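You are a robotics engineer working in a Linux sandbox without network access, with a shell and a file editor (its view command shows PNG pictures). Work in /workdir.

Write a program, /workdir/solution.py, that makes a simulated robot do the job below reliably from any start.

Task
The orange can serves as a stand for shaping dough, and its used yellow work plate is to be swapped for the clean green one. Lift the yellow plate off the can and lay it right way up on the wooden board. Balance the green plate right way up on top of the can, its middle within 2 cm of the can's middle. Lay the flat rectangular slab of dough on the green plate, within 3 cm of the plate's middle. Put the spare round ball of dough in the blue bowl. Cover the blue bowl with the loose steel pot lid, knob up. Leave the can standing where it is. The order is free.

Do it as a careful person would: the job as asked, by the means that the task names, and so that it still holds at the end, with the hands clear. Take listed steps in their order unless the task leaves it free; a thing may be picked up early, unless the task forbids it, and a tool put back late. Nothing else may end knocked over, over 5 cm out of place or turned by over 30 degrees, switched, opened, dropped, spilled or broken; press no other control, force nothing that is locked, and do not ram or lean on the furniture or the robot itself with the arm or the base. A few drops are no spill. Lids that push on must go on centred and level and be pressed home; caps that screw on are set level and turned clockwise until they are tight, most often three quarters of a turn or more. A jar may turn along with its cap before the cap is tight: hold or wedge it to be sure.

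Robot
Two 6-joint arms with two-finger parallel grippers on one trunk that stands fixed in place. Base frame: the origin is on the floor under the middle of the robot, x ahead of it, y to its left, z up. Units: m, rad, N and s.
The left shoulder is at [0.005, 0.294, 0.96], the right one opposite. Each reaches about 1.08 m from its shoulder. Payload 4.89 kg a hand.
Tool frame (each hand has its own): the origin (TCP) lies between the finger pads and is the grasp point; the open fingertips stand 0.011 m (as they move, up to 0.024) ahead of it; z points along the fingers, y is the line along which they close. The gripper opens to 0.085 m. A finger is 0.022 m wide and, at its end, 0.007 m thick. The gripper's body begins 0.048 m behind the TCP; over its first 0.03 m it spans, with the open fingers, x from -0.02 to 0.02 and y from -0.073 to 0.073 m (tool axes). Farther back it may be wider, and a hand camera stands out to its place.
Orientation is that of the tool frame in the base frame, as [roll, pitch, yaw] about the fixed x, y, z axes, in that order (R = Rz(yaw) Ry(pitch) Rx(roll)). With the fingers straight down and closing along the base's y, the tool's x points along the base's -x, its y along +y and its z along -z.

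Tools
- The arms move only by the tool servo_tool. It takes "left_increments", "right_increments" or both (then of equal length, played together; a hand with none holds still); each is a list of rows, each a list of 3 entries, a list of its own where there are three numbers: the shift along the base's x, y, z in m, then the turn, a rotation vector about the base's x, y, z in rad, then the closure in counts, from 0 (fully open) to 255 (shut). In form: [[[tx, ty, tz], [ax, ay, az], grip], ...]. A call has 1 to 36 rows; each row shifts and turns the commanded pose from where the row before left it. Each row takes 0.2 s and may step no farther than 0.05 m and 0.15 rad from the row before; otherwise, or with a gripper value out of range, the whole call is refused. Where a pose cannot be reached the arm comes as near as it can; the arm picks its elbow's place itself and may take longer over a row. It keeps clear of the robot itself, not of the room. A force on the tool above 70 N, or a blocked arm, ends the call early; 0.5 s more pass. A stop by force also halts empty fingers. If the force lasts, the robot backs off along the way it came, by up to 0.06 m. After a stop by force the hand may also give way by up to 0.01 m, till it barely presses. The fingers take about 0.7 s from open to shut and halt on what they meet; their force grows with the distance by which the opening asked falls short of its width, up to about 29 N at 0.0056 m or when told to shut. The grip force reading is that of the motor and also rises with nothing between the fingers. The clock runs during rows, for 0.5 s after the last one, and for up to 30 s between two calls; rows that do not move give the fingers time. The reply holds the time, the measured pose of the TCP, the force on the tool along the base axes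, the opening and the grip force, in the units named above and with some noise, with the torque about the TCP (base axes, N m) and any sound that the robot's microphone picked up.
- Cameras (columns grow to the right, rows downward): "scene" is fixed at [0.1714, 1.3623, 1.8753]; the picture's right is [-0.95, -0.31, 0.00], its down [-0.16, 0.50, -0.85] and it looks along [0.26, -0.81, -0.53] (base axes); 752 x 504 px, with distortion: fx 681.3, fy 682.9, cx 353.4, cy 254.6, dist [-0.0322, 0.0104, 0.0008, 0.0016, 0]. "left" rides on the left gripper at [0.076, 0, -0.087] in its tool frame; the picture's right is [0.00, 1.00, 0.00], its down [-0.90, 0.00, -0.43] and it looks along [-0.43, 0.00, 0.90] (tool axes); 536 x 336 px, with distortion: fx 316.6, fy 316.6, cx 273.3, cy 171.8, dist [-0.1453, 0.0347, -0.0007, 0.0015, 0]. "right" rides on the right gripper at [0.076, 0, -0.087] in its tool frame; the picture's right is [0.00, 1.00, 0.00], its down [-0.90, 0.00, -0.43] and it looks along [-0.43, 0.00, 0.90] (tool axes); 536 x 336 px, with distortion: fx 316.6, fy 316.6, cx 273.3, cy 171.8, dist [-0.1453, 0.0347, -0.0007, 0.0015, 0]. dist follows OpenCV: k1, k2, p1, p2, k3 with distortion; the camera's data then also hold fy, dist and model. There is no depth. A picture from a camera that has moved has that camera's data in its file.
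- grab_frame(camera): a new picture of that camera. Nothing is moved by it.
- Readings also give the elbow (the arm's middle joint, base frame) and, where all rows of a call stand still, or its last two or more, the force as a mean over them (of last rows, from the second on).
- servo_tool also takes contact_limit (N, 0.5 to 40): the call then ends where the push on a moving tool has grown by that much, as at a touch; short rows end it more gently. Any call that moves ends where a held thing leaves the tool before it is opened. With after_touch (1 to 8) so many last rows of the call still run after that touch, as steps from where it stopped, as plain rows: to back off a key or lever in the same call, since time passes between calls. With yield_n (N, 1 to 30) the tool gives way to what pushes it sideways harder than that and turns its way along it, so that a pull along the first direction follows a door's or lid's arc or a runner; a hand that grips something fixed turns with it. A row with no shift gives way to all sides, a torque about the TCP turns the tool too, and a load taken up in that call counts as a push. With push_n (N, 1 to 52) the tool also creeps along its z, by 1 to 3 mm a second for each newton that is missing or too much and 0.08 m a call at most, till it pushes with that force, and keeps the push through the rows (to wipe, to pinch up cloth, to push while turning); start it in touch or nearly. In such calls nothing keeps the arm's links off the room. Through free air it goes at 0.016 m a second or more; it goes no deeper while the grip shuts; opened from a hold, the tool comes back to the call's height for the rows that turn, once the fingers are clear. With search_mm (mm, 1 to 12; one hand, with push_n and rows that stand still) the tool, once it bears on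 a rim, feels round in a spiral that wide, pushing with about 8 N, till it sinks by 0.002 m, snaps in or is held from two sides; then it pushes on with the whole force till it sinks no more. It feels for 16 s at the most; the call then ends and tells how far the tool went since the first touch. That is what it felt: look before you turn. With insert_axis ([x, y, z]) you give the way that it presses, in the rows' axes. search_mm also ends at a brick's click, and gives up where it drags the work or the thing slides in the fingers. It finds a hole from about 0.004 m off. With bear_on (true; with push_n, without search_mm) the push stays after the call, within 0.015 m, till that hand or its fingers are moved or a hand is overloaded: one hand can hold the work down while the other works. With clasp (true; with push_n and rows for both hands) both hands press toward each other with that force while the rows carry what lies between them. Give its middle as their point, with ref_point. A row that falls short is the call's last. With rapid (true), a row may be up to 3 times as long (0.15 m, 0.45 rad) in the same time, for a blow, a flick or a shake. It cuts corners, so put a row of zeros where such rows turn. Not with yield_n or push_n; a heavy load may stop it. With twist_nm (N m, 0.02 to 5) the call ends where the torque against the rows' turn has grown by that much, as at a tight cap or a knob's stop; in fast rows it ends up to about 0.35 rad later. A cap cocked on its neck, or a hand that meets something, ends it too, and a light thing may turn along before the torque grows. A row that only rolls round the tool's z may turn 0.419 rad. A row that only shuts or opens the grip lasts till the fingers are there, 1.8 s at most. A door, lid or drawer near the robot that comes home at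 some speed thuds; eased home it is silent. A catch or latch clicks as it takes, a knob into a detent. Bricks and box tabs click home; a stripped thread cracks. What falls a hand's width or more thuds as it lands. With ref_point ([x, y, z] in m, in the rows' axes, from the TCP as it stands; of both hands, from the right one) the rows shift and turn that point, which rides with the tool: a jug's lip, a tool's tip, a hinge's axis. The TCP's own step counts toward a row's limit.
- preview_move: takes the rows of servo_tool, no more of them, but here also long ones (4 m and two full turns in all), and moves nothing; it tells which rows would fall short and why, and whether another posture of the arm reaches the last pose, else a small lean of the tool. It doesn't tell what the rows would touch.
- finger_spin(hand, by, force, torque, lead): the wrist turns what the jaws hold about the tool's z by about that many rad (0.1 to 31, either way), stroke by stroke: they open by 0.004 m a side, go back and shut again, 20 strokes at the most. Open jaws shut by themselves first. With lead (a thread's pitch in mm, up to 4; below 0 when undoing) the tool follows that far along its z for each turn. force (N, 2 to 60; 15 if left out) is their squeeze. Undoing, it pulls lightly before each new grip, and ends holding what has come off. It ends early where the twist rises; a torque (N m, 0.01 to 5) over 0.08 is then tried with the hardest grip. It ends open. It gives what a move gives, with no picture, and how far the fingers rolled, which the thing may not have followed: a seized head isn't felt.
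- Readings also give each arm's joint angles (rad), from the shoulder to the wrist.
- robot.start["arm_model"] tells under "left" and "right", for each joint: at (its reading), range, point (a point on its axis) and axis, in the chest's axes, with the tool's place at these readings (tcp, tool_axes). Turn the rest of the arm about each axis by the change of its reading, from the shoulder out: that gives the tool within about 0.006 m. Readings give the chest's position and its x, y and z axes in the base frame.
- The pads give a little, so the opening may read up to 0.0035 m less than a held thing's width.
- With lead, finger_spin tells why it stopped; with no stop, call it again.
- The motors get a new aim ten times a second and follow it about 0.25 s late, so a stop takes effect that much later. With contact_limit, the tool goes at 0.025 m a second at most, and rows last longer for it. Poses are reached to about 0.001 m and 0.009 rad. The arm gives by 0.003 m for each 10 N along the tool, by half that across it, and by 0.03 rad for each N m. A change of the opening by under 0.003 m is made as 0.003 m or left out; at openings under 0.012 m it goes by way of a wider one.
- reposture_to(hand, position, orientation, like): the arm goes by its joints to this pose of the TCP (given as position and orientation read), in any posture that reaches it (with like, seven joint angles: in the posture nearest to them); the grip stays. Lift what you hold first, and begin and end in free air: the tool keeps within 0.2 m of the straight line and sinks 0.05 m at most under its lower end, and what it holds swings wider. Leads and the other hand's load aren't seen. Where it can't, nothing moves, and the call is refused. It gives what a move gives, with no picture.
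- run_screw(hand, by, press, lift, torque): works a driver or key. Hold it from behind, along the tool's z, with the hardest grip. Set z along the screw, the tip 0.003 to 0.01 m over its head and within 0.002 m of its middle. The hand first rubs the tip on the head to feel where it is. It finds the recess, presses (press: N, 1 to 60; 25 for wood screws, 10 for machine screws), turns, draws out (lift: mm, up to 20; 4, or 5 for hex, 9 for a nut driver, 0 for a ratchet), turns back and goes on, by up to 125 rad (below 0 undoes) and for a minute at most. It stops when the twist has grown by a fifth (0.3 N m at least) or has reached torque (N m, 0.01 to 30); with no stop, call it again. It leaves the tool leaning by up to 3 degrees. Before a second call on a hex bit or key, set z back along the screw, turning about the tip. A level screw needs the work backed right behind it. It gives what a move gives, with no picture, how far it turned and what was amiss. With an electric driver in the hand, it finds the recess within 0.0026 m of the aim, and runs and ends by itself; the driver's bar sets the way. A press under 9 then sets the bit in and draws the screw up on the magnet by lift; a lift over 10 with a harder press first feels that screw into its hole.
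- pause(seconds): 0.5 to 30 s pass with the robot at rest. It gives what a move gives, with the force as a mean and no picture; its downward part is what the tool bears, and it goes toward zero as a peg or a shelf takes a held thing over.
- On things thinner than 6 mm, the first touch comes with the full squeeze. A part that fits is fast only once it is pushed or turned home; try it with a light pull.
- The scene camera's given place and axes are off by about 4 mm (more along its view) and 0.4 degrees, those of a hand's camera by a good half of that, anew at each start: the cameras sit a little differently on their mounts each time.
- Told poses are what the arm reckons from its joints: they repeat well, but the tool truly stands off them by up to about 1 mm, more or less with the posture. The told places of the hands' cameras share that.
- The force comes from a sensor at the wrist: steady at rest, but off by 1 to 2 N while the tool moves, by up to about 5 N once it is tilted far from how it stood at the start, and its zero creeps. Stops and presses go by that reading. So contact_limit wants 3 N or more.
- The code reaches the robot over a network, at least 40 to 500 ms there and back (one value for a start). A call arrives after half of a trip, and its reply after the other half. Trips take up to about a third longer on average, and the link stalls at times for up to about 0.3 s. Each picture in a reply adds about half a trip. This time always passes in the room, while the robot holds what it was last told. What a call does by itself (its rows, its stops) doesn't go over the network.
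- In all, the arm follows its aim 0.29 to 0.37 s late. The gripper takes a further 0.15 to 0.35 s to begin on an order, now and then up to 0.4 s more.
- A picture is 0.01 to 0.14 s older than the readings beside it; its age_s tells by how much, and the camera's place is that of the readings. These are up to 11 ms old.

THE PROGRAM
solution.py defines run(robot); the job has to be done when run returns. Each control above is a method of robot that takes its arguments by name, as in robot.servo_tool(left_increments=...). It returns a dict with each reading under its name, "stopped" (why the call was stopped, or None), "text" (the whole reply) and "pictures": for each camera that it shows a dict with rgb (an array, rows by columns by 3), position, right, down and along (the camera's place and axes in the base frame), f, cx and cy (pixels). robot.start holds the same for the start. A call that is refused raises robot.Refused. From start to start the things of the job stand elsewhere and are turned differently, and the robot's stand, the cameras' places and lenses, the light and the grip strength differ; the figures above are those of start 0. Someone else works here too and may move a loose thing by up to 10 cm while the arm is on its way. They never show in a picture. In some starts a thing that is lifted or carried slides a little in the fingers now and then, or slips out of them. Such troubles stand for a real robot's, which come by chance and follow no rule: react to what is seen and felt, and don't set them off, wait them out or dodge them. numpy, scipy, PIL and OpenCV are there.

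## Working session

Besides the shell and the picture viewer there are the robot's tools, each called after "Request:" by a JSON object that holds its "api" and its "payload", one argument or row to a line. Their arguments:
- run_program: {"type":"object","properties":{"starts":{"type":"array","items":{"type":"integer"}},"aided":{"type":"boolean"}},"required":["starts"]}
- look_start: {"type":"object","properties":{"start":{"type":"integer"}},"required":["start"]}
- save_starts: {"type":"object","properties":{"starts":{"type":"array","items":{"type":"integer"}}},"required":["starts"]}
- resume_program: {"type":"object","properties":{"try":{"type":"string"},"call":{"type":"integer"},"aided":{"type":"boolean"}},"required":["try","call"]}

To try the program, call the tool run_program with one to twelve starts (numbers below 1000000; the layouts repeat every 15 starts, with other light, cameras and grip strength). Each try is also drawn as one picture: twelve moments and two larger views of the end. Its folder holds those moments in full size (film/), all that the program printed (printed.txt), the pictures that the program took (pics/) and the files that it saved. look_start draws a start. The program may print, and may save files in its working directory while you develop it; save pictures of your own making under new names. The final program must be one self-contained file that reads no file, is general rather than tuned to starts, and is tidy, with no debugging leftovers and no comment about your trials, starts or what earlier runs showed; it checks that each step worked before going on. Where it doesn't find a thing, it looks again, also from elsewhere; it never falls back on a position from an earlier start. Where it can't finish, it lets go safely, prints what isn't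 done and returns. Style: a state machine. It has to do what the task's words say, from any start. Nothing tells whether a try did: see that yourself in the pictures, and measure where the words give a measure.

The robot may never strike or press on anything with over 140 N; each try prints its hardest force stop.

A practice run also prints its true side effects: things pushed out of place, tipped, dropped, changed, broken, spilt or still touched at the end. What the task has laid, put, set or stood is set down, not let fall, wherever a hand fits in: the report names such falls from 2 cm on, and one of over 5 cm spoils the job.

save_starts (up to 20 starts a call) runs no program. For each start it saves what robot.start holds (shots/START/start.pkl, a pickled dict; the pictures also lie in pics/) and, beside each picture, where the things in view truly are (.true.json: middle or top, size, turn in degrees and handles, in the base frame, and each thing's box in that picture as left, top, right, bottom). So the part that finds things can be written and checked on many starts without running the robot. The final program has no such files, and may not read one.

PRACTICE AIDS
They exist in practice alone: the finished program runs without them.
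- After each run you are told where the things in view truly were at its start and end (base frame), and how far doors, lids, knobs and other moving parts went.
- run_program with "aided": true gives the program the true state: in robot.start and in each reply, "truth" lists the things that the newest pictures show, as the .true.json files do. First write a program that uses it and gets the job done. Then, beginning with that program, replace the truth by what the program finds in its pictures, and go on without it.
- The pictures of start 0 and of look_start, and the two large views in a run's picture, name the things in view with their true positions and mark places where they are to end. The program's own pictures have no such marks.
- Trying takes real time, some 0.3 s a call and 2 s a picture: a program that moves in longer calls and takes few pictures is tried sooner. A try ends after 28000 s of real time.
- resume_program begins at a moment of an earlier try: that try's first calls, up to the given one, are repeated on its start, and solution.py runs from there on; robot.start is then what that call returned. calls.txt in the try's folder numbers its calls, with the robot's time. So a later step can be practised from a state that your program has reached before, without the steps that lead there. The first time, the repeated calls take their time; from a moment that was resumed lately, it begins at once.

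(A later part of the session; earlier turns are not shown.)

```bash
cd /workdir; cat dev/b_kin.py
```

```text
# ---------------------------------------------------------------- arms and clearance

def fingertip(width):
    """How far the fingertips stand ahead of the TCP at an opening."""
    return np.sqrt(0.0575 ** 2 - (width / 2 - 0.0055) ** 2) - 0.0331


def hand_spheres(width):
    """Spheres (x, y, z, r) that cover the fingers and then the rest of the hand."""
    half, tip = width / 2, fingertip(width)
    swing = np.arccos((half - 0.0055) / 0.0575) - np.radians(50)
    knuckle = np.array([0.0306 + 0.0317 * np.cos(swing - 0.12), -0.083 + 0.0317 * np.sin(swing - 0.12)])
    joint = np.array([half + 0.0257, tip - 0.0505])
    pads = [(x, s * (half + 0.0035), tip - back, 0.0035) for s in (1, -1)
            for x in (-0.008, 0.0, 0.008) for back in (0.003, 0.012, 0.022)]
    links = [(half + 0.009, tip - 0.035, 0.007), (half + 0.014, tip - 0.045, 0.009),
             (*joint, 0.008), (*(joint + knuckle) / 2, 0.008), (*knuckle, 0.010)]
    body = [(x, s * y, z, r) for s in (1, -1) for x in (-0.011, 0.011) for y, z, r in links]
    body += [(0, y, -0.068, 0.021) for y in (-0.022, 0, 0.022)]
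    body += [(0, 0, z, 0.042) for z in (-0.11, -0.14, -0.17, -0.205, -0.242, -0.27)]
    body += [(-0.043, y, z, 0.019) for y in (-0.012, 0.012) for z in (-0.09, -0.11)]
    body += [(0.083, y, -0.102, 0.022) for y in (-0.012, 0.012)] + [(0.055, 0, -0.115, 0.012)]
    return np.array(pads), np.array(body)


UPPER_ARM = 5    # spheres on the upper arm


class Arm:
    """Closed-form kinematics of one arm in its elbow-up posture, for batches of poses."""

    def __init__(self, hand, model, chest):
        point, axis = np.array(model["point"]), np.array(model["axis"])
        self.hand = hand
        self.side = 1 if hand == "left" else -1
        self.base = point[0] + chest
        self.limits = np.delete(np.array(model["range"]), 2, axis=0)
        across = unit(axis[1])

        def in_plane(v):
            return float(np.linalg.norm(v - (v @ across) * across))

        self.upper = in_plane(point[3] - point[1])
        self.fore = in_plane(point[4] - point[3])
        self.offset = abs((point[5] - point[0]) @ across)
        self.wrist = float((point[6] - point[5]) @ unit(axis[5]) * self.side)
        self.tool = float((model["tcp"] - point[5]) @ np.array(model["tool_axes"][2]))

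    def joints(self, p, R):
        """Joint angles for TCP poses, and how much reach (m) each has to spare."""
        x, z = R[..., 0], R[..., 2]
        d = p - self.tool * z - self.base
        span = np.maximum(np.hypot(d[..., 0], d[..., 1]), self.offset + 1e-6)
        azimuth = np.arctan2(d[..., 1], d[..., 0]) + self.side * np.arcsin(self.offset / span)
        out, across = heading(azimuth), heading(azimuth + np.pi / 2)
        pitch = np.arctan2(-z[..., 2], dot(z, out))
        link = np.sin(pitch)[..., None] * out + np.cos(pitch)[..., None] * UP
        d = d - self.wrist * link
        ahead, high = dot(d, out), d[..., 2]
        reach = np.hypot(ahead, high)
        elbow = np.arccos(np.clip((reach ** 2 - self.upper ** 2 - self.fore ** 2)
                                  / (2 * self.upper * self.fore), -1, 1))
        shoulder = np.arctan2(ahead, high) - np.arctan2(self.fore * np.sin(elbow),
                                                        self.upper + self.fore * np.cos(elbow))
        q = np.stack([-self.side * azimuth, shoulder, elbow, shoulder + elbow - pitch + np.pi / 2,
                      np.arccos(np.clip(-self.side * dot(z, across), -1, 1)),
                      np.arctan2(self.side * dot(z, np.cross(link, x)), -dot(link, x))], -1)
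        return q, self.upper + self.fore - reach

    def chain(self, q):
        """Elbow and wrist in the arm's plane, the wrist's link, and the plane's inward normal."""
        azimuth = -self.side * q[..., 0]
        out = heading(azimuth)

        def leaning(angle):
            return np.sin(angle)[..., None] * out + np.cos(angle)[..., None] * UP

        elbow = self.base + self.upper * leaning(q[..., 1])
        wrist = elbow + self.fore * leaning(q[..., 1] + q[..., 2])
        link = leaning(q[..., 1] + q[..., 2] - q[..., 3] + np.pi / 2)
        return elbow, wrist, link, -self.side * heading(azimuth + np.pi / 2)

    def pose(self, q):
        _, wrist, link, inward = self.chain(q)
        bend, roll = q[..., 4:5], q[..., 5:6]
        z = np.sin(bend) * self.side * np.cross(link, inward) + np.cos(bend) * inward
        x = -np.cos(roll) * link + self.side * np.sin(roll) * np.cross(z, link)
        p = wrist + self.offset * inward + self.wrist * link + self.tool * z
        return p, np.stack([x, np.cross(z, x), z], -1)

    def hull(self, p, R, width):
        """Spheres (x, y, z, r) that cover the whole arm and hand at one pose."""
        centres, radii = self.spheres(self.joints(p, R)[0])
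        hand = hand_spheres(width)[1]
        return np.vstack([np.column_stack([centres, radii]), np.column_stack([p + hand[:, :3] @ R.T, hand[:, 3]])])

    def spheres(self, q):
        """Centres and radii of spheres on the upper arm, elbow, forearm and wrist."""
        elbow, wrist, link, inward = self.chain(q)
        bend = wrist + self.offset * inward
        parts = [(self.base + t * (elbow - self.base) + 0.138 * inward, 0.062) for t in np.linspace(0, 1, UPPER_ARM)]
        parts += [(elbow + t * inward, 0.06) for t in (0.02, 0.08)]
        parts += [(elbow + t * (wrist - elbow) + 0.007 * inward, 0.042) for t in np.linspace(0.12, 1, 10)]
        parts += [(wrist + t * inward, 0.043) for t in (-0.015, 0.05, 0.09)]
        parts += [(bend + t * link, 0.043) for t in (-0.02, 0.015, 0.055)]
        return np.stack([c for c, _ in parts], -2), np.array([r for _, r in parts])

    def ease(self, q, spare):
        """Above zero where a posture is clear of stretch, joint limits and a straight wrist."""
        to_limit = np.minimum(q - self.limits[:, 0], self.limits[:, 1] - q).min(-1) - 0.07
        return np.minimum.reduce([3 * (spare - 0.005), 0.3 * to_limit, 0.2 * (np.sin(q[..., 4]) - 0.35)])


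def box_distance(points, low, high):
    sides = [np.maximum(a - points[..., k], points[..., k] - b) for k, (a, b) in enumerate(zip(low, high))]
    return np.sqrt(sum(np.maximum(side, 0) ** 2 for side in sides)) + np.minimum(reduce(np.maximum, sides), 0)


def line_distance(points, corners):
    """Distance from points to a polyline."""
    squared = np.inf
    for a, b in zip(corners, corners[1:]):
        offset, span = points - np.asarray(a), np.subtract(b, a)
        offset -= np.clip(offset @ span / (span @ span), 0, 1)[..., None] * span
        squared = np.minimum(squared, dot(offset, offset))
    return np.sqrt(squared)


def sphere_distance(points, centres, radii):
    squared = (dot(points, points)[..., None] - 2 * points @ np.swapaxes(centres, -1, -2)
               + dot(centres, centres)[..., None, :])
    return (np.sqrt(np.maximum(squared, 0)) - radii).min(-1)


PROFILES = {  # polylines (radius, height) of turned shapes, and half their wall
    "plate": ([(0, 0.003), (PLATE_FOOT_R, 0.003), (PLATE_R - 0.002, PLATE_H - 0.002)], 0.0025),
    "bowl": ([(0, 0.003), (BOWL_FOOT_R, 0.003), (0.05, 0.014), (0.059, 0.031), (BOWL_R - 0.002, BOWL_H - 0.003)], 0.003),
    "lid": ([(LID_R - 0.002, 0.002), (0, 0.021), (0, 0.04), (KNOB_R - 0.004, 0.04)], 0.004),
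}


def thing_distance(thing, points):
    local = (points - thing.p) @ thing.R
    if thing.name in ("board", "slab"):
        size = BOARD if thing.name == "board" else SLAB
        return box_distance(local, size * [-0.5, -0.5, 0], size * [0.5, 0.5, 1])
    section = np.stack([np.hypot(local[..., 0], local[..., 1]), local[..., 2]], -1)
    if thing.name == "can":
        return box_distance(section, (-CAN_R, 0), (CAN_R, CAN_H))
    if thing.name == "ball":
        core = BALL_R + 0.003 - BALL_H / 2
        return box_distance(section, (-core, BALL_H / 2), (core, BALL_H / 2)) - BALL_H / 2
    line, wall = PROFILES["plate" if thing.name in PLATES else thing.name]
    return line_distance(section, line) - wall


def thing_spheres(name):
    """Spheres that cover a carried thing, in its own frame."""
    def ring(radius, height, r, n):
        return [(*(radius * heading(a)[:2]), height, r) for a in np.arange(n) * 2 * np.pi / n]

    if name in PLATES:
        return np.array(ring(PLATE_R - 0.004, PLATE_H - 0.004, 0.004, 28) + ring(0.064, 0.012, 0.004, 16)
                        + ring(PLATE_FOOT_R - 0.004, 0.004, 0.004, 10))
    if name == "lid":
        return np.array(ring(LID_R - 0.004, 0.004, 0.004, 28) + ring(0.05, 0.012, 0.004, 12))
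    if name == "slab":
        return np.array([(x, y, 0.009, 0.009) for x in np.linspace(-0.032, 0.032, 5) for y in (-0.017, 0.017)])
    return np.array(ring(BALL_R - BALL_H / 2, BALL_H / 2, BALL_H / 2, 4))


# Fixed furniture and clutter as boxes (low, high), measured from the corner in which the
# counter's front edge meets the side wall.
FAR = 3.0
COUNTER = ((0, -FAR, -FAR), (FAR, FAR, 0))
FITTINGS = (
    ((-0.045, -FAR, -FAR), (0.01, FAR, -0.05)),     # cupboard handles
    ((-0.005, -FAR, -FAR), (FAR, 0, FAR)),          # side wall and oven tower
    ((0.02, -FAR, -FAR), (FAR, 0.022, 0.05)),       # upstand
    ((-0.085, -FAR, -0.1), (0, -0.03, 0.33)),       # oven handle and what hangs on it
    ((0.095, -FAR, 0.24), (0.44, 0.05, 0.55)),      # strainers
    ((0.485, 0.10, 0.19), (FAR, 0.80, 0.42)),       # utensils at the back
    ((0.58, -FAR, -FAR), (FAR, FAR, FAR)),          # back wall
    ((0.10, 0.79, -FAR), (FAR, FAR, 0.012)),        # hob
    ((0.10, 0.825, -FAR), (FAR, FAR, 0.05)),        # pan supports
    ((0.33, 0.80, -FAR), (FAR, FAR, 0.32)),         # kettles
    ((0.10, -FAR, 0.66), (FAR, FAR, FAR)),          # wall cupboards and hood
)
CLUTTER = (  # a radius and the line that it is swept along
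    (0.085, (0.507, 0.416, 0.04), (0.507, 0.416, 0.06)),        # jar
    (0.056, (0.507, 0.416, 0.06), (0.507, 0.416, 0.14)),
    (0.056, (0.493, 0.250, 0.0), (0.493, 0.250, 0.13)),         # pot of wooden spoons
    (0.030, (0.45, 0.24, 0.16), (0.388, 0.232, 0.272)),
    (0.010, (0.486, 0.422, 0.328), (0.416, 0.374, 0.338), (0.43, 0.336, 0.272), (0.48, 0.29, 0.17)),
    (0.062, (0.478, 0.665, 0.0), (0.478, 0.665, 0.115)),        # caddy and its spatulas
    (0.006, (0.44, 0.601, 0.231), (0.416, 0.571, 0.286), (0.353, 0.561, 0.257), (0.377, 0.582, 0.197),
     (0.417, 0.608, 0.193), (0.47, 0.655, 0.13)),
    (0.010, (0.44, 0.665, 0.15), (0.369, 0.677, 0.252), (0.359, 0.739, 0.237), (0.44, 0.70, 0.15)),
)
TRUNK = (((-0.3, -0.7, 0), (0.19, 0.7, 0.80)), ((-0.3, -0.1, 0), (0.03, 0.1, 1.8)))


class Space:
    """What one arm has to keep clear of: the room, the things and the other arm."""

    def __init__(self, arm, room, things, other):
        self.arm, self.room, self.things, self.other = arm, room, list(things), other
        self.corner = np.array([room.front, room.wall, room.top])

    def without(self, *names):
        return Space(self.arm, self.room, [t for t in self.things if t.name not in names], self.other)

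    def distance(self, points, exempt=0, touch=()):
        """Distance from points (..., n, 3) to the nearest fitting or thing.

        The first `exempt` points ignore what is named in `touch`, which may include "counter".
        """
        local = points - self.corner
        fixed = [box_distance(local, low, high) for low, high in FITTINGS]
        fixed += [line_distance(local, line) - radius for radius, *line in CLUTTER]
        named = {thing.name: thing_distance(thing, points) for thing in self.things}
        named["counter"] = box_distance(local, *COUNTER)
        for name in named.keys() & set(touch):
            named[name][..., :exempt] = FAR
        return np.minimum.reduce(fixed + list(named.values()))

    def robot_distance(self, points):
        d = np.minimum(*(box_distance(points, low, high) for low, high in TRUNK))
        return np.minimum(d, sphere_distance(points, self.other[:, :3], self.other[:, 3]) - 0.02)

    def clearance(self, p, R, width, load=None, touch=()):
        """The least gap (m) at each pose; below zero where it collides or is out of reach.

        `load` holds spheres of a carried thing in the tool frame. The finger pads and the
        load may touch what is named in `touch`.
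        """
        q, spare = self.arm.joints(p, R)
        gap = self.arm.ease(q, spare)
        live = gap > 0
        p, R, q = p[live], R[live], q[live]
        pads, body = hand_spheres(width)
        if load is not None:
            pads = np.vstack([pads, load])
        hand = np.vstack([pads, body])
        links, link_radii = self.arm.spheres(q)
        points = np.concatenate([p[:, None] + hand[:, :3] @ R.transpose(0, 2, 1), links[:, ::-1]], 1)
        radii = np.concatenate([hand[:, 3], link_radii[::-1] + 0.008])
        moving, outer = slice(0, -UPPER_ARM - 2, 2), slice(0, len(hand), 2)
        gaps = [self.distance(points, len(pads), touch) - radii,
                self.robot_distance(points[:, moving]) - radii[moving],
                sphere_distance(points[:, outer], links[:, :3], link_radii[:3]) - radii[outer] - 0.018]
        gap[live] = np.minimum.reduce([gap[live]] + [g.min(-1) for g in gaps])
        return gap
```

```bash
cd /workdir; cat dev/c_plan.py
```

```text
# ---------------------------------------------------------------- grasps, placements, routes

RIM_SLOPE = np.radians(22.5)    # the tool's pitch at which a pinched plate hangs level
RIM_MID = PLATE_H - 0.0012      # height of the middle of the rim's edge
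STANDOFF = 0.05                 # length of the guarded approach
GOOD_GAP = 0.012                # more clearance than this earns nothing
LEAST_GAP = 0.0015


@dataclass
class Poses:
    """A batch of candidate tool poses with their cost (in metres of clearance)."""
    p: np.ndarray
    R: np.ndarray
    cost: np.ndarray
    style: np.ndarray   # candidates of one style hold the thing in the same way
    width: np.ndarray   # opening with which the fingers come or go

    def __getitem__(self, index):
        return Poses(*(field[index] for field in (self.p, self.R, self.cost, self.style, self.width)))


def grid(*axes):
    """All combinations of the axes, and an index that ignores the first of them."""
    mesh = [m.ravel() for m in np.meshgrid(*axes, indexing="ij")]
    return *mesh, np.arange(len(mesh[0])) % (len(mesh[0]) // len(axes[0]))


def rim_grasps(plate):
    """Pinches of a plate's rim, along its slope or, near the counter, more steeply."""
    around, steeper, flip, depth, style = grid(np.radians(np.arange(0, 360, 5)), np.radians([0, 5, 10, 15]),
                                               [1, -1], [0.024, 0.021, 0.018])
    inward, normal = heading(around) @ plate.R.T, plate.R[:, 2]
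    pitch = (RIM_SLOPE + steeper)[:, None]
    pointing = np.cos(pitch) * inward - np.sin(pitch) * normal
    above = np.sin(pitch) * inward + np.cos(pitch) * normal
    width = np.where(steeper > 0.1, 0.018, 0.026)
    p = (plate.at(RIM_MID) - PLATE_R * inward + (depth - fingertip(0.005))[:, None] * pointing
         + np.where(steeper > 0.1, 0.0045, 0.0005)[:, None] * above)
    cost = 0.04 * steeper + 1.0 * (0.024 - depth)
    return Poses(p, tool_frame(flip[:, None] * above, pointing), cost, style, width)


def leaning_frames(normal, closing, lean, roll):
    """Tool frames that point down the normal, leant about the closing line and rolled along it."""
    lean, roll = lean[:, None], roll[:, None]
    pointing = -np.cos(lean) * normal + np.sin(lean) * np.cross(closing, normal)
    return tool_frame(closing, np.cos(roll) * pointing + np.sin(roll) * closing)


LEANS = np.radians(np.arange(-60, 61, 7.5))


def slab_grasps(slab):
    """Pinches across the slab's width or, where there is no room for that, its length."""
    half_turn, lengthwise, lean, roll, shift, spare, style = grid(
        [0, np.pi], [0, 1], LEANS, np.radians([-8, -4, 0, 4, 8]), [-1, -0.5, 0, 0.5, 1], [0.011, 0.02])
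    closing = heading(half_turn + np.pi / 2 * (1 - lengthwise)) @ slab.R.T
    normal = slab.R[:, 2]
    R = leaning_frames(normal, closing, lean, roll)
    size = np.where(lengthwise, SLAB[0], SLAB[1])
    width = np.minimum(size + spare, FULL_OPEN)
    shift = shift * np.where(lengthwise, 0.008, 0.022)
    height = 0.003 + 0.011 * np.abs(np.sin(lean)) + (size / 2 + 0.008) * np.abs(np.sin(roll))
    contact = slab.p + shift[:, None] * np.cross(closing, normal) + (height + 0.005 * np.cos(lean))[:, None] * normal
    p = contact - (fingertip(size) - 0.005)[:, None] * R[..., 2]
    cost = (0.012 * lengthwise + 0.004 * lean ** 2 + 0.04 * np.abs(roll) + 0.2 * np.abs(shift)
            + 0.15 * (0.02 - spare))
    return Poses(p, R, cost, style, width)[(lengthwise == 0) | ((roll == 0) & (spare > 0.015))]


def ball_grasps(ball):
    around, lean, roll, style = grid(np.radians(np.arange(0, 360, 10)), LEANS, np.radians([-8, 0, 8]))
    R = leaning_frames(UP, heading(around), lean, roll)
    height = 0.0015 + 0.011 * np.abs(np.sin(lean)) + 0.04 * np.abs(np.sin(roll))
    depth = np.minimum((0.013 - height) / -R[:, 2, 2], 0.013)
    p = ball.p + 0.013 * UP - (fingertip(2 * BALL_R) - depth)[:, None] * R[..., 2]
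    return Poses(p, R, 0.004 * lean ** 2 + 0.04 * np.abs(roll), style, np.full(len(p), 0.072))


def knob_grasps(lid):
    around, lean, style = grid(np.radians(np.arange(0, 360, 10)), LEANS[2:-2])
    R = leaning_frames(lid.R[:, 2], heading(around) @ lid.R.T, lean, 0 * lean)
    p = lid.at(LID_H - KNOB_H / 2) - (fingertip(2 * KNOB_R) - 0.009) * R[..., 2]
    return Poses(p, R, 0.006 * lean ** 2, style, np.full(len(p), 0.055))


def grasps(thing):
    makers = {"slab": slab_grasps, "ball": ball_grasps, "lid": knob_grasps}
    return makers.get(thing.name, rim_grasps)(thing)


def relative(thing, p, R):
    """A thing's pose in the frame of a tool at (p, R)."""
    return Thing(thing.name, (thing.p - p) @ R, R.T @ thing.R)


def absolute(held, p, R):
    return Thing(held.name, p + R @ held.p, R @ held.R)


def expected_hold(thing, p, R):
    """The pose that a thing takes in the tool once the pads have squared it up."""
    held = relative(thing, p, R)
    normal = held.R[:, 2]
    if thing.name in PLATES:
        flip = np.sign(normal[1])
        square = np.array([0, flip * np.cos(RIM_SLOPE), -np.sin(RIM_SLOPE)])
        pivot = held.at(RIM_MID) + PLATE_R * unit(normal[2] * normal - UP)
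    else:
        square = unit(normal * [1, 0, 1])
        pivot = held.at(SLAB[2] / 2)
    swing = turn(np.cross(normal, square))
    return Thing(thing.name, pivot * [1, 0, 1] + swing @ (held.p - pivot), swing @ held.R)


def load_spheres(held):
    spheres = thing_spheres(held.name)
    spheres[:, :3] = held.p + spheres[:, :3] @ held.R.T
    return spheres


def held_width(held):
    if held.name == "slab":
        return float(SLAB[np.argmax(np.abs(held.R[1]))])
    return {"ball": 2 * BALL_R - 0.002, "lid": 2 * KNOB_R}.get(held.name, 0.005)


def placements(held, spots):
    """Tool poses that set the held thing on one of the spots, given as rows (x, y, z, cost)."""
    spots = np.asarray(spots, float)
    around = np.radians(np.arange(0, 360, 7.5))
    if held.name == "ball":
        around, spot, lean, roll, _ = grid(around[::2], range(len(spots)), LEANS[2:-2], np.radians([-24, -12, 0, 12, 24]))
        R = leaning_frames(UP, heading(around), lean, roll)
        p = spots[spot, :3] + (BALL_H / 2 + 0.01 * np.abs(np.sin(roll)))[:, None] * UP - R @ held.at(BALL_H / 2)
        cost, width = 0.002 * lean ** 2 + 0.01 * np.abs(roll), held_width(held) + 0.009
    else:
        dips = np.radians([0, 3, 6, 10]) if held.name in PLATES else [0.0]
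        around, spot, dip, _ = grid(around, range(len(spots)), dips)
        level = righting(held.R[:, 2])
        hinge = unit(np.cross(UP, level[:, 2]))
        R = turn(around[:, None] * UP) @ turn(dip[:, None] * hinge) @ level
        p = spots[spot, :3] + (PLATE_FOOT_R * np.sin(dip))[:, None] * UP - R @ held.p
        cost = 0.06 * dip
        width = min(held_width(held) + (0.008 if held.name in PLATES else 0.014), FULL_OPEN)
    return Poses(p, R, cost + spots[spot, 3], spot, np.full(len(p), width))


def merit(gap, cost):
    return np.where(gap > LEAST_GAP, np.minimum(gap, GOOD_GAP) + 0.02 * np.minimum(gap, 0.05) - cost, -np.inf)


def way_out(name, p, R):
    """Where the tool waits before it takes a thing, and where it goes after letting go."""
    back = -R[..., 2]
    return p + STANDOFF * (unit(back - 0.05 * UP) if name in PLATES else back)


def rate_grasps(space, thing, options):
    score = np.full(len(options.p), -np.inf)
    for width in np.unique(options.width):
        index = np.flatnonzero(options.width == width)
        p, R = options.p[index], options.R[index]
        gap = space.clearance(p, R, width, touch=(thing.name,) if thing.name in PLATES else (thing.name, "counter"))
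        for part in (0.5, 1.0):
            live = gap > LEAST_GAP
            waiting = p + part * (way_out(thing.name, p, R) - p)
            gap[live] = np.minimum(gap[live], space.clearance(waiting[live], R[live], width, touch=(thing.name,)))
        if thing.name in PLATES:
            live = gap > LEAST_GAP
            shut = space.clearance(p[live], R[live], 0.005, touch=(thing.name,))
            gap[live] = np.minimum(gap[live], shut + 0.003)
        score[index] = merit(gap, options.cost[index])
    return score


def rate_placements(space, held, options, support):
    p, R, width = options.p, options.R, float(options.width[0])
    space, load = space.without(held.name), load_spheres(held)
    gap = space.clearance(p, R, width, load, touch=(support, "counter"))
    for at, carried in ((way_out(held.name, p, R), None), (p + 0.03 * UP, load)):
        live = gap > LEAST_GAP
        gap[live] = np.minimum(gap[live], space.clearance(at[live], R[live], width, carried, touch=(support,)))
    return merit(gap, options.cost)


def glide(a, b):
    """Poses on the straight line from a to b, yawing apart from tipping so that a load stays level."""
    swing = b[1] @ a[1].T
    yaw = np.arctan2(swing[1, 0] - swing[0, 1], swing[0, 0] + swing[1, 1])
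    rest = Rotation.from_matrix(turn(-yaw * UP) @ swing).as_rotvec()
    steps = max(np.linalg.norm(b[0] - a[0]) / 0.006, (abs(yaw) + np.linalg.norm(rest)) / 0.03)
    t = np.linspace(0, 1, int(steps) + 2)[:, None]
    return a[0] + t * (b[0] - a[0]), turn(t * yaw * UP) @ turn(t * rest) @ a[1]


def sweep(arm, a, b):
    """Poses from a to b with every joint turning evenly."""
    qa, qb = arm.joints(*a)[0], arm.joints(*b)[0]
    steps = np.max(np.abs(qb - qa) / [0.008, 0.008, 0.012, 0.02, 0.02, 0.03])
    return arm.pose(np.linspace(qa, qb, int(steps) + 2))


JOINT_EFFORT = np.array([1, 1, 1, 0.6, 0.6, 0.3])
MARGIN = 0.018                      # clearance kept on the way wherever there is room for it
CELL, CELL_YAW = 0.01, 0.13         # lattice on which ways out of tight places are sought
MOVES = [(*step, 0) for step in product((-1, 0, 1), repeat=3) if 0 < np.abs(step).sum() < 3] + [(0, 0, 0, 1), (0, 0, 0, -1)]


class Router:
    """Finds a clear way for one arm between two tool poses."""

    def __init__(self, space, width, load=None, touch=()):
        self.space, self.width, self.load, self.touch = space, width, load, touch
        self.narrows = np.zeros((0, 4))    # places (x, y, z, gap) at which less than the margin will do
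        self.random = np.random.default_rng(0)

    def gaps(self, p, R):
        return self.space.clearance(p, R, self.width, self.load, self.touch)

    def allow(self, poses):
        p, R = map(np.array, zip(*poses))
        self.narrows = np.vstack([self.narrows, np.column_stack([p, self.gaps(p, R)])])

    def leg(self, a, b):
        if self.load is None and np.trace(a[1].T @ b[1]) < 2.9:
            return sweep(self.space.arm, a, b)
        return glide(a, b)

    def clear_count(self, p, R):
        """How many leading poses are smooth in the joints and keep their distance."""
        jumps = np.abs(np.diff(self.space.arm.joints(p, R)[0], axis=0)).max(-1) > 0.2
        count = int(np.argmax(jumps)) + 1 if jumps.any() else len(p)
        for first in range(0, count, 20):
            part = np.arange(first, min(first + 20, count))
            away = np.linalg.norm(p[part, None] - self.narrows[:, :3], axis=-1)
            need = np.min(self.narrows[:, 3] - 0.001 + 0.25 * np.maximum(away - 0.02, 0), axis=1)
            tight = self.gaps(p[part], R[part]) < np.minimum(need, MARGIN)
            if tight.any():
                return int(part[np.argmax(tight)])
        return count

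    def is_clear(self, a, b):
        p, R = self.leg(a, b)
        return self.clear_count(p, R) == len(p)

    def escape(self, pose):
        """The roomiest way from a pose up into open air, by a best-first search over shifts and yaws."""
        def poses(cells):
            cells = np.array(cells)
            return pose[0] + CELL * cells[:, :3], turn(CELL_YAW * cells[:, 3:] * UP) @ pose[1]

        start = (0, 0, 0, 0)
        own_gap = self.gaps(*poses([start]))[0]
        open_air = (self.space.room.top + 0.2 - pose[0][2]) / CELL
        came_from, queue = {start: None}, [(0.0, 0.0, own_gap, start)]
        while queue and len(came_from) < 25000:
            batch = [heappop(queue) for _ in range(min(1 + len(came_from) // 100, 20, len(queue)))]
            fresh = {}
            for _, cost, gap, cell in batch:
                if cell[2] >= open_air and gap > MARGIN:
                    trail = [cell]
                    while came_from[trail[-1]]:
                        trail.append(came_from[trail[-1]])
                    return list(zip(*poses(trail[::-1])))
                for move in MOVES:
                    new = tuple(map(sum, zip(cell, move)))
                    if new not in came_from:
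                        came_from[new] = cell
                        fresh[new] = cost, np.linalg.norm(move), gap
            for (cell, (cost, length, before)), gap in zip(fresh.items(), self.gaps(*poses([*fresh, start]))):
                if gap > min(0.003, before):
                    cost += length * (1 + (0.016 / max(gap, 0.003)) ** 3)
                    heappush(queue, (cost + 3 * max(open_air - cell[2], 0), cost, gap, cell))
        return None

    def grow(self, tree, goal):
        """Adds to a tree of routes the clear part of a leg toward a pose. Returns whether it got there."""
        joints = self.space.arm.joints
        q = joints(*map(np.array, zip(*(route[-1] for route in tree))))[0]
        route = tree[int(np.argmin(np.abs(q - joints(*goal)[0]) @ JOINT_EFFORT))]
        p, R = self.leg(route[-1], goal)
        count = self.clear_count(p, R)
        last = count - 1 if count == len(p) else count - 4
        if last > 0:
            tree.append(route + [(p[last], R[last])])
        return count == len(p)

    def cross(self, a, b):
        """Corner poses of a way through open air, found by two random trees that grow till they meet."""
        trees, ends = ([[a]], [[b]]), (a, b)
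        if self.grow(trees[0], b):
            return [a, b]
        for n in range(300):
            own, other, near, far = trees[n % 2], trees[1 - n % 2], ends[n % 2], ends[1 - n % 2]
            t, size = self.random.random(), len(own)
            p = near[0] + t * (far[0] - near[0]) + self.random.normal([-0.04, 0, 0.03], [0.06, 0.06, 0.04])
            yaw = self.random.normal(0, 1.5 * n / 100)
            self.grow(own, (p, turn(yaw * UP) @ (near if t < 0.5 else far)[1]))
            if len(own) > size and self.grow(other, own[-1][-1]):
                log('    rrt', n)  # DEV
                return trees[0][-1] + trees[1][-1][-2::-1]
        return None

    def find(self, a, b):
        """The legs of a way from a to b, each as dense poses, or None."""
        self.allow([a, b])
        route = [a, b]
        if not self.is_clear(a, b):
            out = self.escape(a)
            back = out and self.escape(b)
            middle = back and self.cross(out[-1], back[-1])
            if not middle:
                return None
            self.allow(out + back)
            route = out[:-1] + middle + back[-2::-1]
        legs = []
        while len(route) > 1:
            skip = next((k for k in range(len(route) - 1, 1, -1) if self.is_clear(route[0], route[k])), 1)
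            legs.append(self.leg(route[0], route[skip]))
            route = route[skip:]
        return legs
```

```bash
cd /workdir; cat dev/d_truth.py dev/e_rig.py dev/f_task.py
```

```text
import pickle, time
def log(*a): print(*a)
NAMES={'fruit plate':'yellow','bread plate':'green','peach can':'can','soup bowl':'bowl','pot lid':'lid','wooden board':'board','dough slab':'slab','dough ball':'ball'}
HEIGHT={'yellow':PLATE_H,'green':PLATE_H,'can':CAN_H,'bowl':BOWL_H,'lid':LID_H,'board':BOARD[2],'slab':SLAB[2],'ball':BALL_H}
class Eyes:
    def __init__(self,rig):
        self.rig=rig; self.things={}; self.n=0; self.raw={}
        self.take(rig.reading,None)
        c=self.things['can'].p; self.room=Room(0.9,c[0]-0.182,c[1]-0.428)
        for cam,pic in rig.reading['pictures'].items(): self.save(cam,pic,None)
    def save(self,cam,pic,held):
        self.n+=1
        pic=dict(pic); pic['rgb']=cv2.imencode('.png',np.ascontiguousarray(pic['rgb']))[1]
        pickle.dump(dict(cam=cam,pic=pic,truth=dict(self.raw),reading={k:v for k,v in self.rig.reading.items() if k not in('pictures','truth','text')},held=held and (held[0],held[1].name,held[1].p,held[1].R),room=(self.room.front,self.room.wall)),open('shot_%03d.pkl'%self.n,'wb'))
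    def take(self,r,held):
        for t in r['truth']:
            n=NAMES.get(t['name'])
            if not n: continue
            self.raw[n]=dict(t,at=self.n+1)
            new=Thing(n,np.array(t['centre'])-HEIGHT[n]/2*UP,turn(np.radians(t['yaw'])*UP))
            if n in('can','bowl','board'): new.p[2]=t['foot_top_z'][0]
            if held and held[1].name==n:
                e=absolute(held[1],*self.rig.pose(held[0]))
                log('    held',n,'true-expected',(np.array(t['centre'])-e.at(HEIGHT[n]/2)).round(4),'tilt',t['tilt'],'exp %.0f'%np.degrees(e.tilt),'w',self.rig.width(held[0]),'ff',self.rig.squeeze(held[0]))
                continue
            if n in self.things and np.linalg.norm(new.p-self.things[n].p)>0.0025:
                log('    MOVED',n,self.things[n].p.round(3),'->',new.p.round(3),'yaw',t['yaw'],'tilt',t['tilt'])
            self.things[n]=new
    def look(self,*cams,held=None):
        for cam in cams:
            r=self.rig.robot.grab_frame(camera=cam)
            self.take(r,held); self.save(cam,r['pictures'][cam],held)

# ---------------------------------------------------------------- the robot

class Setback(Exception):
    """A step did not go as planned."""


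def paced(leg, pace):
    """One pose a row along a leg, easing in and out. `pace` is one value or one for each pose."""
    p, R = leg
    spin = Rotation.from_matrix(R[1:] @ R[:-1].transpose(0, 2, 1)).magnitude()
    length = np.maximum(np.linalg.norm(np.diff(p, axis=0), axis=1), 0.3 * spin) + 1e-9
    gone = np.cumsum(length)
    pace = np.minimum(np.broadcast_to(pace, len(p))[1:], 0.008 + 0.5 * np.minimum(gone - length, gone[-1] - gone))
    clock = np.concatenate([[0], np.cumsum(length / pace)])
    ticks = np.linspace(0, clock[-1], int(np.ceil(clock[-1])) + 1)[1:]
    points = np.column_stack([np.interp(ticks, clock, p[:, k]) for k in range(3)])
    return points, Slerp(clock, Rotation.from_matrix(R))(ticks).as_matrix()


class Rig:
    """The robot's controls in terms of poses, with its latest readings."""

    def __init__(self, robot):
        self.robot = robot
        self.reading = dict(robot.start)
        chest = np.array(self.reading["chest position"])
        self.arms = {hand: Arm(hand, self.reading["arm_model"][hand], chest) for hand in HANDS}
        self.asked = {hand: self.width(hand) for hand in HANDS}

    def pose(self, hand):
        return (np.array(self.reading[f"{hand}_position"]),
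                Rotation.from_euler("xyz", self.reading[f"{hand}_orientation"]).as_matrix())

    def width(self, hand):
        return self.reading[f"{hand}_grip_width"]

    def squeeze(self, hand):
        return self.reading[f"{hand}_finger_force"]

    def hull(self, hand):
        return self.arms[hand].hull(*self.pose(hand), self.width(hand))

    def play(self, hand, points, frames, **guards):
        """Moves through poses, one row each. Returns why it stopped early, or None."""
        closure = int(np.clip(round(255 * (1 - self.asked[hand] / FULL_OPEN)), 0, 255))
        p, R = self.pose(hand)
        shifts = np.diff(np.vstack([p, points]), axis=0)
        frames = np.concatenate([R[None], frames])
        turns = Rotation.from_matrix(frames[1:] @ frames[:-1].transpose(0, 2, 1)).as_rotvec()
        rows = [[shift.tolist(), spin.tolist(), closure] for shift, spin in zip(shifts, turns)]
        for first in range(0, len(rows), 36):
            reply = self.robot.servo_tool(**{f"{hand}_increments": rows[first:first + 36]}, **guards)
            self.reading.update(reply)
            if reply["stopped"]:
                return reply["stopped"]
        return None

    def follow(self, hand, legs, paces, **guards):
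        """Follows legs of dense poses, each at its pace in metres a row."""
        points, frames = zip(*map(paced, legs, paces))
        return self.play(hand, np.concatenate(points), np.concatenate(frames), **guards)

    def straight(self, hand, p, R, pace, **guards):
        return self.follow(hand, [glide(self.pose(hand), (p, R))], [pace], **guards)

    def open_to(self, hand, width, shift=0 * UP):
        """Sets the opening, shifting the tool meanwhile, and waits for the fingers."""
        self.asked[hand] = width
        p, R = self.pose(hand)
        rows = 4 if shift.any() else 1
        return self.play(hand, np.tile(p + shift, (rows, 1)), np.tile(R, (rows, 1, 1)))


# ---------------------------------------------------------------- the job

STEPS = {  # thing: (what it ends on, the step in words)
    "yellow": ("board", "lay the yellow plate on the board"),
    "green": ("can", "balance the green plate on the can"),
    "slab": ("green", "lay the slab of dough on the green plate"),
    "ball": ("bowl", "put the ball of dough in the bowl"),
    "lid": ("bowl", "cover the bowl with the lid"),
}
SEAT = {"board": BOARD[2], "can": CAN_H, "green": 0.006, "bowl": BOWL_H}
BOWL_FLOOR = 0.005
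REST_CAMERA = {"left": np.array([0.27, 0.42, 1.30]), "right": np.array([0.24, -0.25, 1.30])}
MOST_TRIES = 4


def aimed(camera_at, target, spin=0.0):
    """Tool pose(s) whose camera has the target a little above the picture's middle."""
    sight = unit(target - camera_at)
    right = unit(np.cross(UP, sight))
    spin = np.asarray(spin, float)[..., None]
    right = np.cos(spin) * right + np.sin(spin) * np.cross(sight, right)
    along = unit(sight + 0.16 * np.cross(sight, right))
    R = np.stack([right, np.cross(along, right), along], -1) @ CAMERA_AXES
    return camera_at - R @ CAMERA_AT, R


def spots_for(name, support):
    """Places (x, y, z, cost) for the middle of a thing's underside on its support."""
    if name == "yellow":
        return [(*(support.at(SEAT["board"]) + k * support.R[:, 0]), 0.2 * abs(k)) for k in (0, -0.03, 0.03)]
    if name == "ball":
        shifts = [0 * UP] + [0.012 * heading(a) for a in (0.4, -0.6, -1.6)]
        return [(*(support.at(BOWL_FLOOR + above) + shift), 0.6 * above) for above in (0, 0.007) for shift in shifts]
    return [(*support.at(SEAT[support.name]), 0.0)]


@dataclass
class Plan:
    name: str
    hand: str
    grasp: Poses
    score: float

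    @property
    def waiting(self):
        return way_out(self.name, self.grasp.p, self.grasp.R), self.grasp.R


class Job:
    """The state machine. Each state is a method that returns the next state."""

    def __init__(self, robot):
        self.rig = Rig(robot)
        self.eyes = Eyes(self.rig)
        self.things = self.eyes.things
        self.tries = dict.fromkeys(STEPS, 0)
        self.plan = self.held = self.place = None

    def run(self):
        state = self.survey
        while state:
            log('STATE', state.__name__, self.plan and (self.plan.name, self.plan.hand), self.rig.reading['time'])  # DEV
            try:
                state = state()
            except Setback as setback:
                print(f"{state.__name__}: {setback}")
                state = self.recover

    # ---- what is known

    def rests_on(self, name, support, within):
        a, b = self.things.get(name), self.things.get(support)
        return bool(a and b and flat_distance(a.p, b.p) < within and -0.02 < a.p[2] - b.at(SEAT[support])[2] < 0.02)

    def is_done(self, name):
        thing, support = self.things.get(name), self.things.get(STEPS[name][0])
        if not thing or not support:
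            return False
        if name == "ball":
            return flat_distance(thing.p, support.p) < 0.045 and thing.p[2] < support.p[2] + 0.025
        if name == "yellow":
            on_board = np.abs((thing.p - support.p) @ support.R)[:2] < BOARD[:2] / 2 - 0.06
            return bool(on_board.all()) and self.rests_on(name, "board", 0.1) and thing.tilt < 0.1
        within = {"green": 0.013, "slab": 0.021, "lid": 0.014}[name]
        return self.rests_on(name, support.name, within) and thing.tilt < 0.15

    def is_ready(self, name):
        if name not in self.things or STEPS[name][0] not in self.things:
            return False
        if name == "green":
            return not self.rests_on("yellow", "can", 0.1)
        if name == "slab":
            return self.things["green"].tilt < 0.1
        if name == "ball":
            return not any(self.rests_on(cover, "bowl", 0.12) for cover in ("green", "lid"))
        return name == "yellow" or self.is_done("ball")

    def rest_pose(self, hand):
        room = self.eyes.room
        return aimed(REST_CAMERA[hand], np.array([room.front + 0.2, room.wall + 0.36, room.top + 0.02]))

    def space(self, hand, things=None, other_at_rest=False):
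        other = HANDS[hand == "left"]
        hull = self.rig.arms[other].hull(*self.rest_pose(other), FULL_OPEN) if other_at_rest else self.rig.hull(other)
        return Space(self.rig.arms[hand], self.eyes.room, (things or self.things).values(), hull)

    # ---- planning

    def best_placement(self, space, held, things):
        support = things[STEPS[held.name][0]]
        options = placements(held, spots_for(held.name, support))
        return options, rate_placements(space, held, options, support.name)

    def plans(self, name, hands, things):
        """Ways to take a thing from which it can also be set down, the best first."""
        found = []
        for hand in hands:
            space = self.space(hand, things, other_at_rest=True)
            options = grasps(things[name])
            scores = rate_grasps(space, things[name], options)
            placed, best = {}, -np.inf
            for i in np.argsort(-scores)[:150]:
                if scores[i] == -np.inf or scores[i] < best - 0.004:
                    break
                style = 0 if name == "ball" else options.style[i]
                if style not in placed and len(placed) < 12:
                    held = expected_hold(things[name], options.p[i], options.R[i])
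                    placed[style] = self.best_placement(space, held, things)[1].max()
                score = min(scores[i], placed.get(style, -np.inf)) + 0.2 * scores[i]
                if score > -np.inf:
                    found.append(Plan(name, hand, options[i], score))
                    best = max(best, min(score, scores[i]))
        return sorted(found, key=lambda plan: -plan.score)

    def slab_comes_first(self):
        """Whether the green plate, once on the can, would be in the way of taking the slab."""
        later = dict(self.things, green=Thing("green", self.things["can"].at(CAN_H), np.eye(3)))
        afterwards = max((plan.score for plan in self.plans("slab", HANDS, later)), default=-np.inf)
        if afterwards > 0.005:
            return False
        return any(plan.score > afterwards + 0.003 for plan in self.plans("slab", HANDS, self.things))

    # ---- moving

    def router(self, hand, width=None, touch=()):
        space = self.space(hand)
        if self.held and hand == self.plan.hand:
            return Router(space.without(self.held.name, *self.riders), self.rig.width(hand), load_spheres(self.held), touch)
        return Router(space, max(self.rig.width(hand), width or 0), None, touch)

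    def travel(self, hand, pose, width=None, touch=()):
        """Goes to a pose by a clear way. Returns False, without moving, where there is none."""
        router = self.router(hand, width, touch)
        legs = router.find(self.rig.pose(hand), pose)
        if legs is None:
            log('  no route', hand, np.round(pose[0], 3), router.narrows[:2, 3].round(4))  # DEV
            return False
        if width is not None:
            self.rig.asked[hand] = width
        fastest = 0.034 if router.load is None else 0.024
        paces = [np.clip(0.9 * minimum_filter1d(router.gaps(*leg), 9), 0.008, fastest) for leg in legs]
        stopped = self.rig.follow(hand, legs, paces)
        log('  travel', hand, np.round(pose[0], 3), 'err', np.round(self.rig.pose(hand)[0] - pose[0], 4), 'legs', [(len(l[0]), round(float(router.gaps(*l).min()), 4)) for l in legs], stopped)  # DEV
        if stopped:
            raise Setback(stopped)
        if np.linalg.norm(self.rig.pose(hand)[0] - pose[0]) > 0.008:
            raise Setback(f"the {hand} hand fell short of its goal")
        return True

    def shortlist(self, hand, options, scores, count=4):
        """Indices of a few good poses that differ in the arm's posture, the best and nearest first."""
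        arm = self.rig.arms[hand]
        q = arm.joints(options.p, options.R)[0]
        scores = scores - 0.0015 * np.abs(q - arm.joints(*self.rig.pose(hand))[0]) @ JOINT_EFFORT
        chosen = []
        while len(chosen) < count and scores.max() > -np.inf:
            chosen.append(int(np.argmax(scores)))
            scores = np.where(np.abs(q - q[chosen[-1]]) @ JOINT_EFFORT < 0.4, -np.inf, scores)
        return chosen

    def rest(self, hand):
        pose = self.rest_pose(hand)
        return np.linalg.norm(self.rig.pose(hand)[0] - pose[0]) < 0.01 or self.travel(hand, pose)

    def view(self, hand, target, distance=0.26):
        """Brings a hand's camera to where it has a free view of a point."""
        around, rise, spin, far, _ = grid(np.radians(np.arange(0, 360, 20)), np.radians([40, 55, 70, 85]),
                                          np.radians(np.arange(0, 360, 45)), [distance, 1.3 * distance])
        offset = far[:, None] * (np.cos(rise)[:, None] * heading(around) + np.sin(rise)[:, None] * UP)
        p, R = aimed(target + offset, target, spin)
        space = self.space(hand)
        gap = space.clearance(p, R, FULL_OPEN)
        sight = target + 0.03 * UP + np.linspace(0.15, 0.8, 14)[:, None, None] * offset
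        free = np.minimum(space.distance(sight, len(offset), ("counter",)).min(0), 0.04)
        now = space.arm.joints(*self.rig.pose(hand))[0]
        effort = np.abs(space.arm.joints(p, R)[0] - now) @ JOINT_EFFORT
        score = np.where(gap > 0.02, 25 * free + 0.6 * rise - 0.2 * effort - 2 * far, -np.inf)
        return any(self.travel(hand, (p[i], R[i])) for i in np.argsort(-score)[:4] if score[i] > -np.inf)

    # ---- states

    def survey(self):
        for hand in HANDS:
            self.rest(hand)
        self.eyes.look("left", "right", "scene")
        return self.choose

    def choose(self):
        waiting = [name for name in STEPS if not self.is_done(name) and self.tries[name] < MOST_TRIES]
        ready = [name for name in waiting if self.is_ready(name)]
        if ready[:2] == ["green", "slab"] and self.slab_comes_first():
            ready = ready[1::-1] + ready[2:]
        for name in ready:
            plans = self.plans(name, HANDS, self.things)
            if plans:
                self.plan = plans[0]
                self.tries[name] += 1
                return self.reach
        return self.finish

    def reach(self):
        name, hand = self.plan.name, self.plan.hand
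        other = HANDS[hand == "left"]
        self.rest(other)
        self.view(hand, self.things[name].at(0.02))
        self.eyes.look(hand)
        for _ in range(4):
            plans = self.plans(name, [hand], self.things)
            self.plan = next((plan for plan in plans[:6] if self.travel(hand, plan.waiting, plan.grasp.width)), None)
            if self.plan is None:
                raise Setback(f"no way to take the {name}")
            g = self.plan.grasp; log('  plan', name, hand, 'score %.4f w %.3f' % (self.plan.score, g.width), 'p', g.p.round(4), 'z', g.R[:, 2].round(2), 'y', g.R[:, 1].round(2))  # DEV
            before = self.things[name]
            self.eyes.look(hand)
            if flat_distance(before.p, self.things[name].p) < 0.003:
                return self.grasp
        raise Setback(f"the {name} keeps moving")

    def grasp(self):
        name, hand, grasp = self.plan.name, self.plan.hand, self.plan.grasp
        stopped = self.rig.straight(hand, grasp.p, grasp.R, 0.005, contact_limit=5)
        log('  at grasp err', np.round(self.rig.pose(hand)[0] - grasp.p, 4), stopped)  # DEV
        if np.linalg.norm(self.rig.pose(hand)[0] - grasp.p) > 0.004:
            raise Setback(f"the fingers met something on the way to the {name}")
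        before = self.things[name]
        self.eyes.look(hand)
        if flat_distance(before.p, self.things[name].p) > 0.005:
            raise Setback(f"the {name} has moved")
        held = expected_hold(self.things[name], grasp.p, grasp.R)
        if name in DOUGH:
            for squeeze in np.arange(-0.002, 0.0125, 0.0035):
                stopped = self.rig.open_to(hand, min(held_width(held) - squeeze, float(grasp.width) - 0.0035))
                log('    squeeze', self.rig.asked[hand], self.rig.width(hand), self.rig.squeeze(hand), stopped)  # DEV
                if self.rig.squeeze(hand) > 2.0 and squeeze > 0:
                    break
        else:
            stopped = self.rig.open_to(hand, 0.0)
        log('  closed w', self.rig.width(hand), 'ff', self.rig.squeeze(hand), 'F', self.rig.reading[hand + '_wrist_force'], stopped)  # DEV
        if abs(self.rig.width(hand) - held_width(held)) > (0.003 if name in PLATES else 0.012):
            raise Setback(f"the fingers did not close on the {name}")
        self.held = held
        self.riders = ("slab",) if name == "green" and self.rests_on("slab", name, 0.09) else ()
        return self.lift

    def lift(self):
        hand = self.plan.hand
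        p, R = self.rig.pose(hand)
        aside = np.vstack([0 * UP, 0.01 * heading(np.arange(12) * np.pi / 6)])
        gaps = self.router(hand).gaps(p + 0.018 * UP + aside, np.tile(R, (len(aside), 1, 1)))
        best = np.argmax(np.minimum(gaps, 0.012) - 0.2 * np.linalg.norm(aside, axis=1))
        stopped = self.rig.straight(hand, p + 0.018 * UP + aside[best], R, 0.006)
        if stopped:
            raise Setback(stopped)
        self.eyes.look(hand, held=(hand, self.held))
        return self.carry

    def carry(self):
        name, hand = self.plan.name, self.plan.hand
        support = STEPS[name][0]
        for _ in range(4):
            options, scores = self.best_placement(self.router(hand).space, self.held, self.things)
            order = self.shortlist(hand, options, scores)
            self.place = next((options[i] for i in order
                               if self.travel(hand, (options.p[i] + 0.025 * UP, options.R[i]))), None)
            if self.place is None:
                raise Setback(f"no way to set the {name} down")
            log('  place score %.4f' % scores[order[0]], 'p', self.place.p.round(4), 'z', self.place.R[:, 2].round(2))  # DEV
            before = self.things[support]
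            self.eyes.look(*HANDS, held=(hand, self.held))
            if flat_distance(before.p, self.things[support].p) < 0.003:
                return self.set_down
        raise Setback(f"the {support} keeps moving")

    def set_down(self):
        name, hand, place = self.plan.name, self.plan.hand, self.place
        stopped = self.rig.straight(hand, place.p - 0.008 * UP, place.R, 0.004, contact_limit=3)
        p, R = self.rig.pose(hand)
        log('  down err', np.round(p - place.p, 4), 'F', self.rig.reading[hand + '_wrist_force'], 'w', self.rig.width(hand), stopped)  # DEV
        self.rig.open_to(hand, float(place.width), 0.003 * UP if name in PLATES else 0 * UP)
        self.things[name] = absolute(self.held, p, R)
        self.held = None
        stopped = self.rig.straight(hand, way_out(name, *self.rig.pose(hand)), R, 0.008)
        if stopped:
            raise Setback(stopped)
        self.eyes.look(*HANDS)
        return self.choose

    def recover(self):
        if self.plan:
            hand = self.plan.hand
            self.eyes.look(hand, "scene")
            self.held = None
            self.rig.open_to(hand, min(self.rig.width(hand) + 0.015, FULL_OPEN))
            p, R = self.rig.pose(hand)
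            self.rig.straight(hand, way_out(self.plan.name, p, R), R, 0.008)
        return self.survey

    def finish(self):
        for hand in HANDS:
            self.rest(hand)
        self.eyes.look("left", "right", "scene")
        for name, (_, words) in STEPS.items():
            if not self.is_done(name):
                print(f"Not done: {words}.")
        return None


def run(robot):
    Job(robot).run()
```

```bash
cd /workdir; cat data.py vis.py tmp2.py tmp3.py truth.py mont.py
```

```text
import pickle,glob,numpy as np,cv2,sys,types
def load(f):
    d=pickle.load(open(f,'rb')); d['pic']=dict(d['pic'],rgb=cv2.imdecode(d['pic']['rgb'],1)); d['file']=f; d['n']=int(f[-7:-4]); return d
def files(run): return sorted(glob.glob(f'/workdir/runs/{run}/shot_*.pkl'))
def module(parts=None):
    m=types.ModuleType('sol'); sys.modules['sol']=m
    src=open('/workdir/solution.py').read() if parts is None else ''.join(open('/workdir/dev/'+p+'.py').read() for p in parts)
    open('/tmp/sol_%d.py'%__import__('os').getpid(),'w').write(src)
    exec(compile(src,'/tmp/sol_%d.py'%__import__('os').getpid(),'exec'),m.__dict__); return m
from data import *
import time
S=module(['a_head','b_kin','c_plan','d_eyes','e_rig'])
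H={'yellow':0.023,'green':0.023,'can':0.115,'bowl':0.061,'lid':0.045,'board':0.016,'slab':0.018,'ball':0.035}
st=pickle.load(open('shots/0/start.pkl','rb')); arms={h:S.Arm(h,st['arm_model'][h],np.array(st['chest position'])) for h in S.HANDS}
def pose(r,h): return np.array(r[h+'_position']),S.Rotation.from_euler('xyz',r[h+'_orientation']).as_matrix()
def picture(d):
    r=d['reading']; sp=[]
    for h in S.HANDS:
        p,R=pose(r,h); pads=S.hand_spheres(r[h+'_grip_width'])[0]
        sp+=[arms[h].hull(p,R,r[h+'_grip_width']),np.column_stack([p+pads[:,:3]@R.T,pads[:,3]+0.002])]
    return S.Picture(d['pic'],np.vstack(sp))
def truths(d):
    T={n:S.Thing(n,np.array(t['centre'])-H[n]/2*S.UP,S.turn(np.radians(t['yaw'])*S.UP)) for n,t in d['truth'].items()}
    return T
def draw(pic,things,scale=1):
    im=np.ascontiguousarray(pic.shot['rgb'][...,::-1]); im=cv2.resize(im,None,fx=scale,fy=scale)
    for t in things:
        P,n=S.outline(t,pic.eye); sh=pic.shows(P,[o for o in things if o.name!=t.name]); out=S.find_edges(pic,t.name,P,n,0.003)
        for u,v,s,o in zip(*pic.pixels(P),sh,out):
            cv2.circle(im,(int((u+.5)*scale),int((v+.5)*scale)),1,((0,255,0) if np.isfinite(o) else (0,0,255)) if s else (255,128,0),-1)
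    return im
from vis import *
rows={}
fs=sorted(glob.glob('runs/007_*/shot_*.pkl'))[int(sys.argv[1])::2]
for f in fs:
    d=load(f)
    if d['cam']=='scene': continue
    pic=picture(d); T=truths(d); held=d['held'] and d['held'][1]
    for n,t in T.items():
        if n==held or (d['truth'][n]['at']!=d['n'] and d['n']>3) or (d['truth'][n]['tilt']>3 and n!='ball'): continue
        g=S.Thing(n,t.p+[0.004,-0.004,0],t.R)
        s=S.sight(pic,g,[o for o in T.values() if o.name!=n])
        e=s.thing.p-t.p
        rows.setdefault(n,[]).append((s.in_view,s.matched,s.confirms,s.refutes,np.linalg.norm(e),np.linalg.norm(t.p-pic.eye),f))
pickle.dump(rows,open('/tmp/rows%s.pkl'%sys.argv[1],'wb'))
import pickle,numpy as np
a,b=[pickle.load(open('/tmp/rows%d.pkl'%k,'rb')) for k in (0,1)]
for n in a:
    L=a[n]+b[n]; x=np.array([r[:6] for r in L],float); v=x[:,0]>0.4; c=x[:,2]>0
    print(n,len(L),'inview',v.sum(),'conf',(c&v).sum(),'ref',int(x[:,3].sum()),'ratio',np.percentile((x[v,1]/x[v,0]),[5,25,50]).round(2),'err near',np.percentile(x[c&(x[:,5]<0.33),4]*1000,[50,90,100]).round(1),'far',np.percentile(x[c&(x[:,5]>0.33),4]*1000,[50,90,100]).round(1))
    print('    ',[r[6][14:-4].replace('shot_','') for r in L if r[3]][:10], 'big',[(r[6][14:-4].replace('shot_',''),round(r[4]*1000)) for r in L if r[2] and r[4]>0.009][:8])
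import json,glob,pickle,numpy as np
def truth(s):
    T={}
    for c in ['scene','left','right']:
        for t in json.load(open(f'shots/{s}/pics/000_{c}.true.json'))['things']:
            T.setdefault(t['name'],t)
    return T
def start(s): return pickle.load(open(f'shots/{s}/start.pkl','rb'))
if __name__=='__main__':
  for s in range(20):
    T=truth(s); d=start(s)
    print('==',s,'L',d['left_position'],d['left_orientation'],'R',d['right_position'],d['right_orientation'],d['chest position'], d['pictures']['scene']['position'])
    for n,t in T.items():
        print('    ',n,t['centre'],t.get('size'),t.get('yaw'),t.get('tilt'),t.get('foot_top_z'))
import sys,cv2,numpy as np,os
def mont(files,out,cols=3,w=536,rot=0):
    ims=[]
    for f in files:
        im=cv2.imread(f) if isinstance(f,str) else f
        im=cv2.resize(im,(w,int(w*336/536)),interpolation=cv2.INTER_AREA if im.shape[1]>w else cv2.INTER_CUBIC)
        if rot: im=np.ascontiguousarray(np.rot90(im,rot))
        if isinstance(f,str): cv2.putText(im,os.path.basename(f)[:-4],(5,15),0,0.5,(0,255,255),1)
        ims.append(im)
    while len(ims)%cols: ims.append(ims[0]*0)
    cv2.imwrite(out,np.vstack([np.hstack(ims[i:i+cols]) for i in range(0,len(ims),cols)]))
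if __name__=='__main__':
    mont(sys.argv[5:],sys.argv[1],int(sys.argv[2]),int(sys.argv[3]),int(sys.argv[4]))
```

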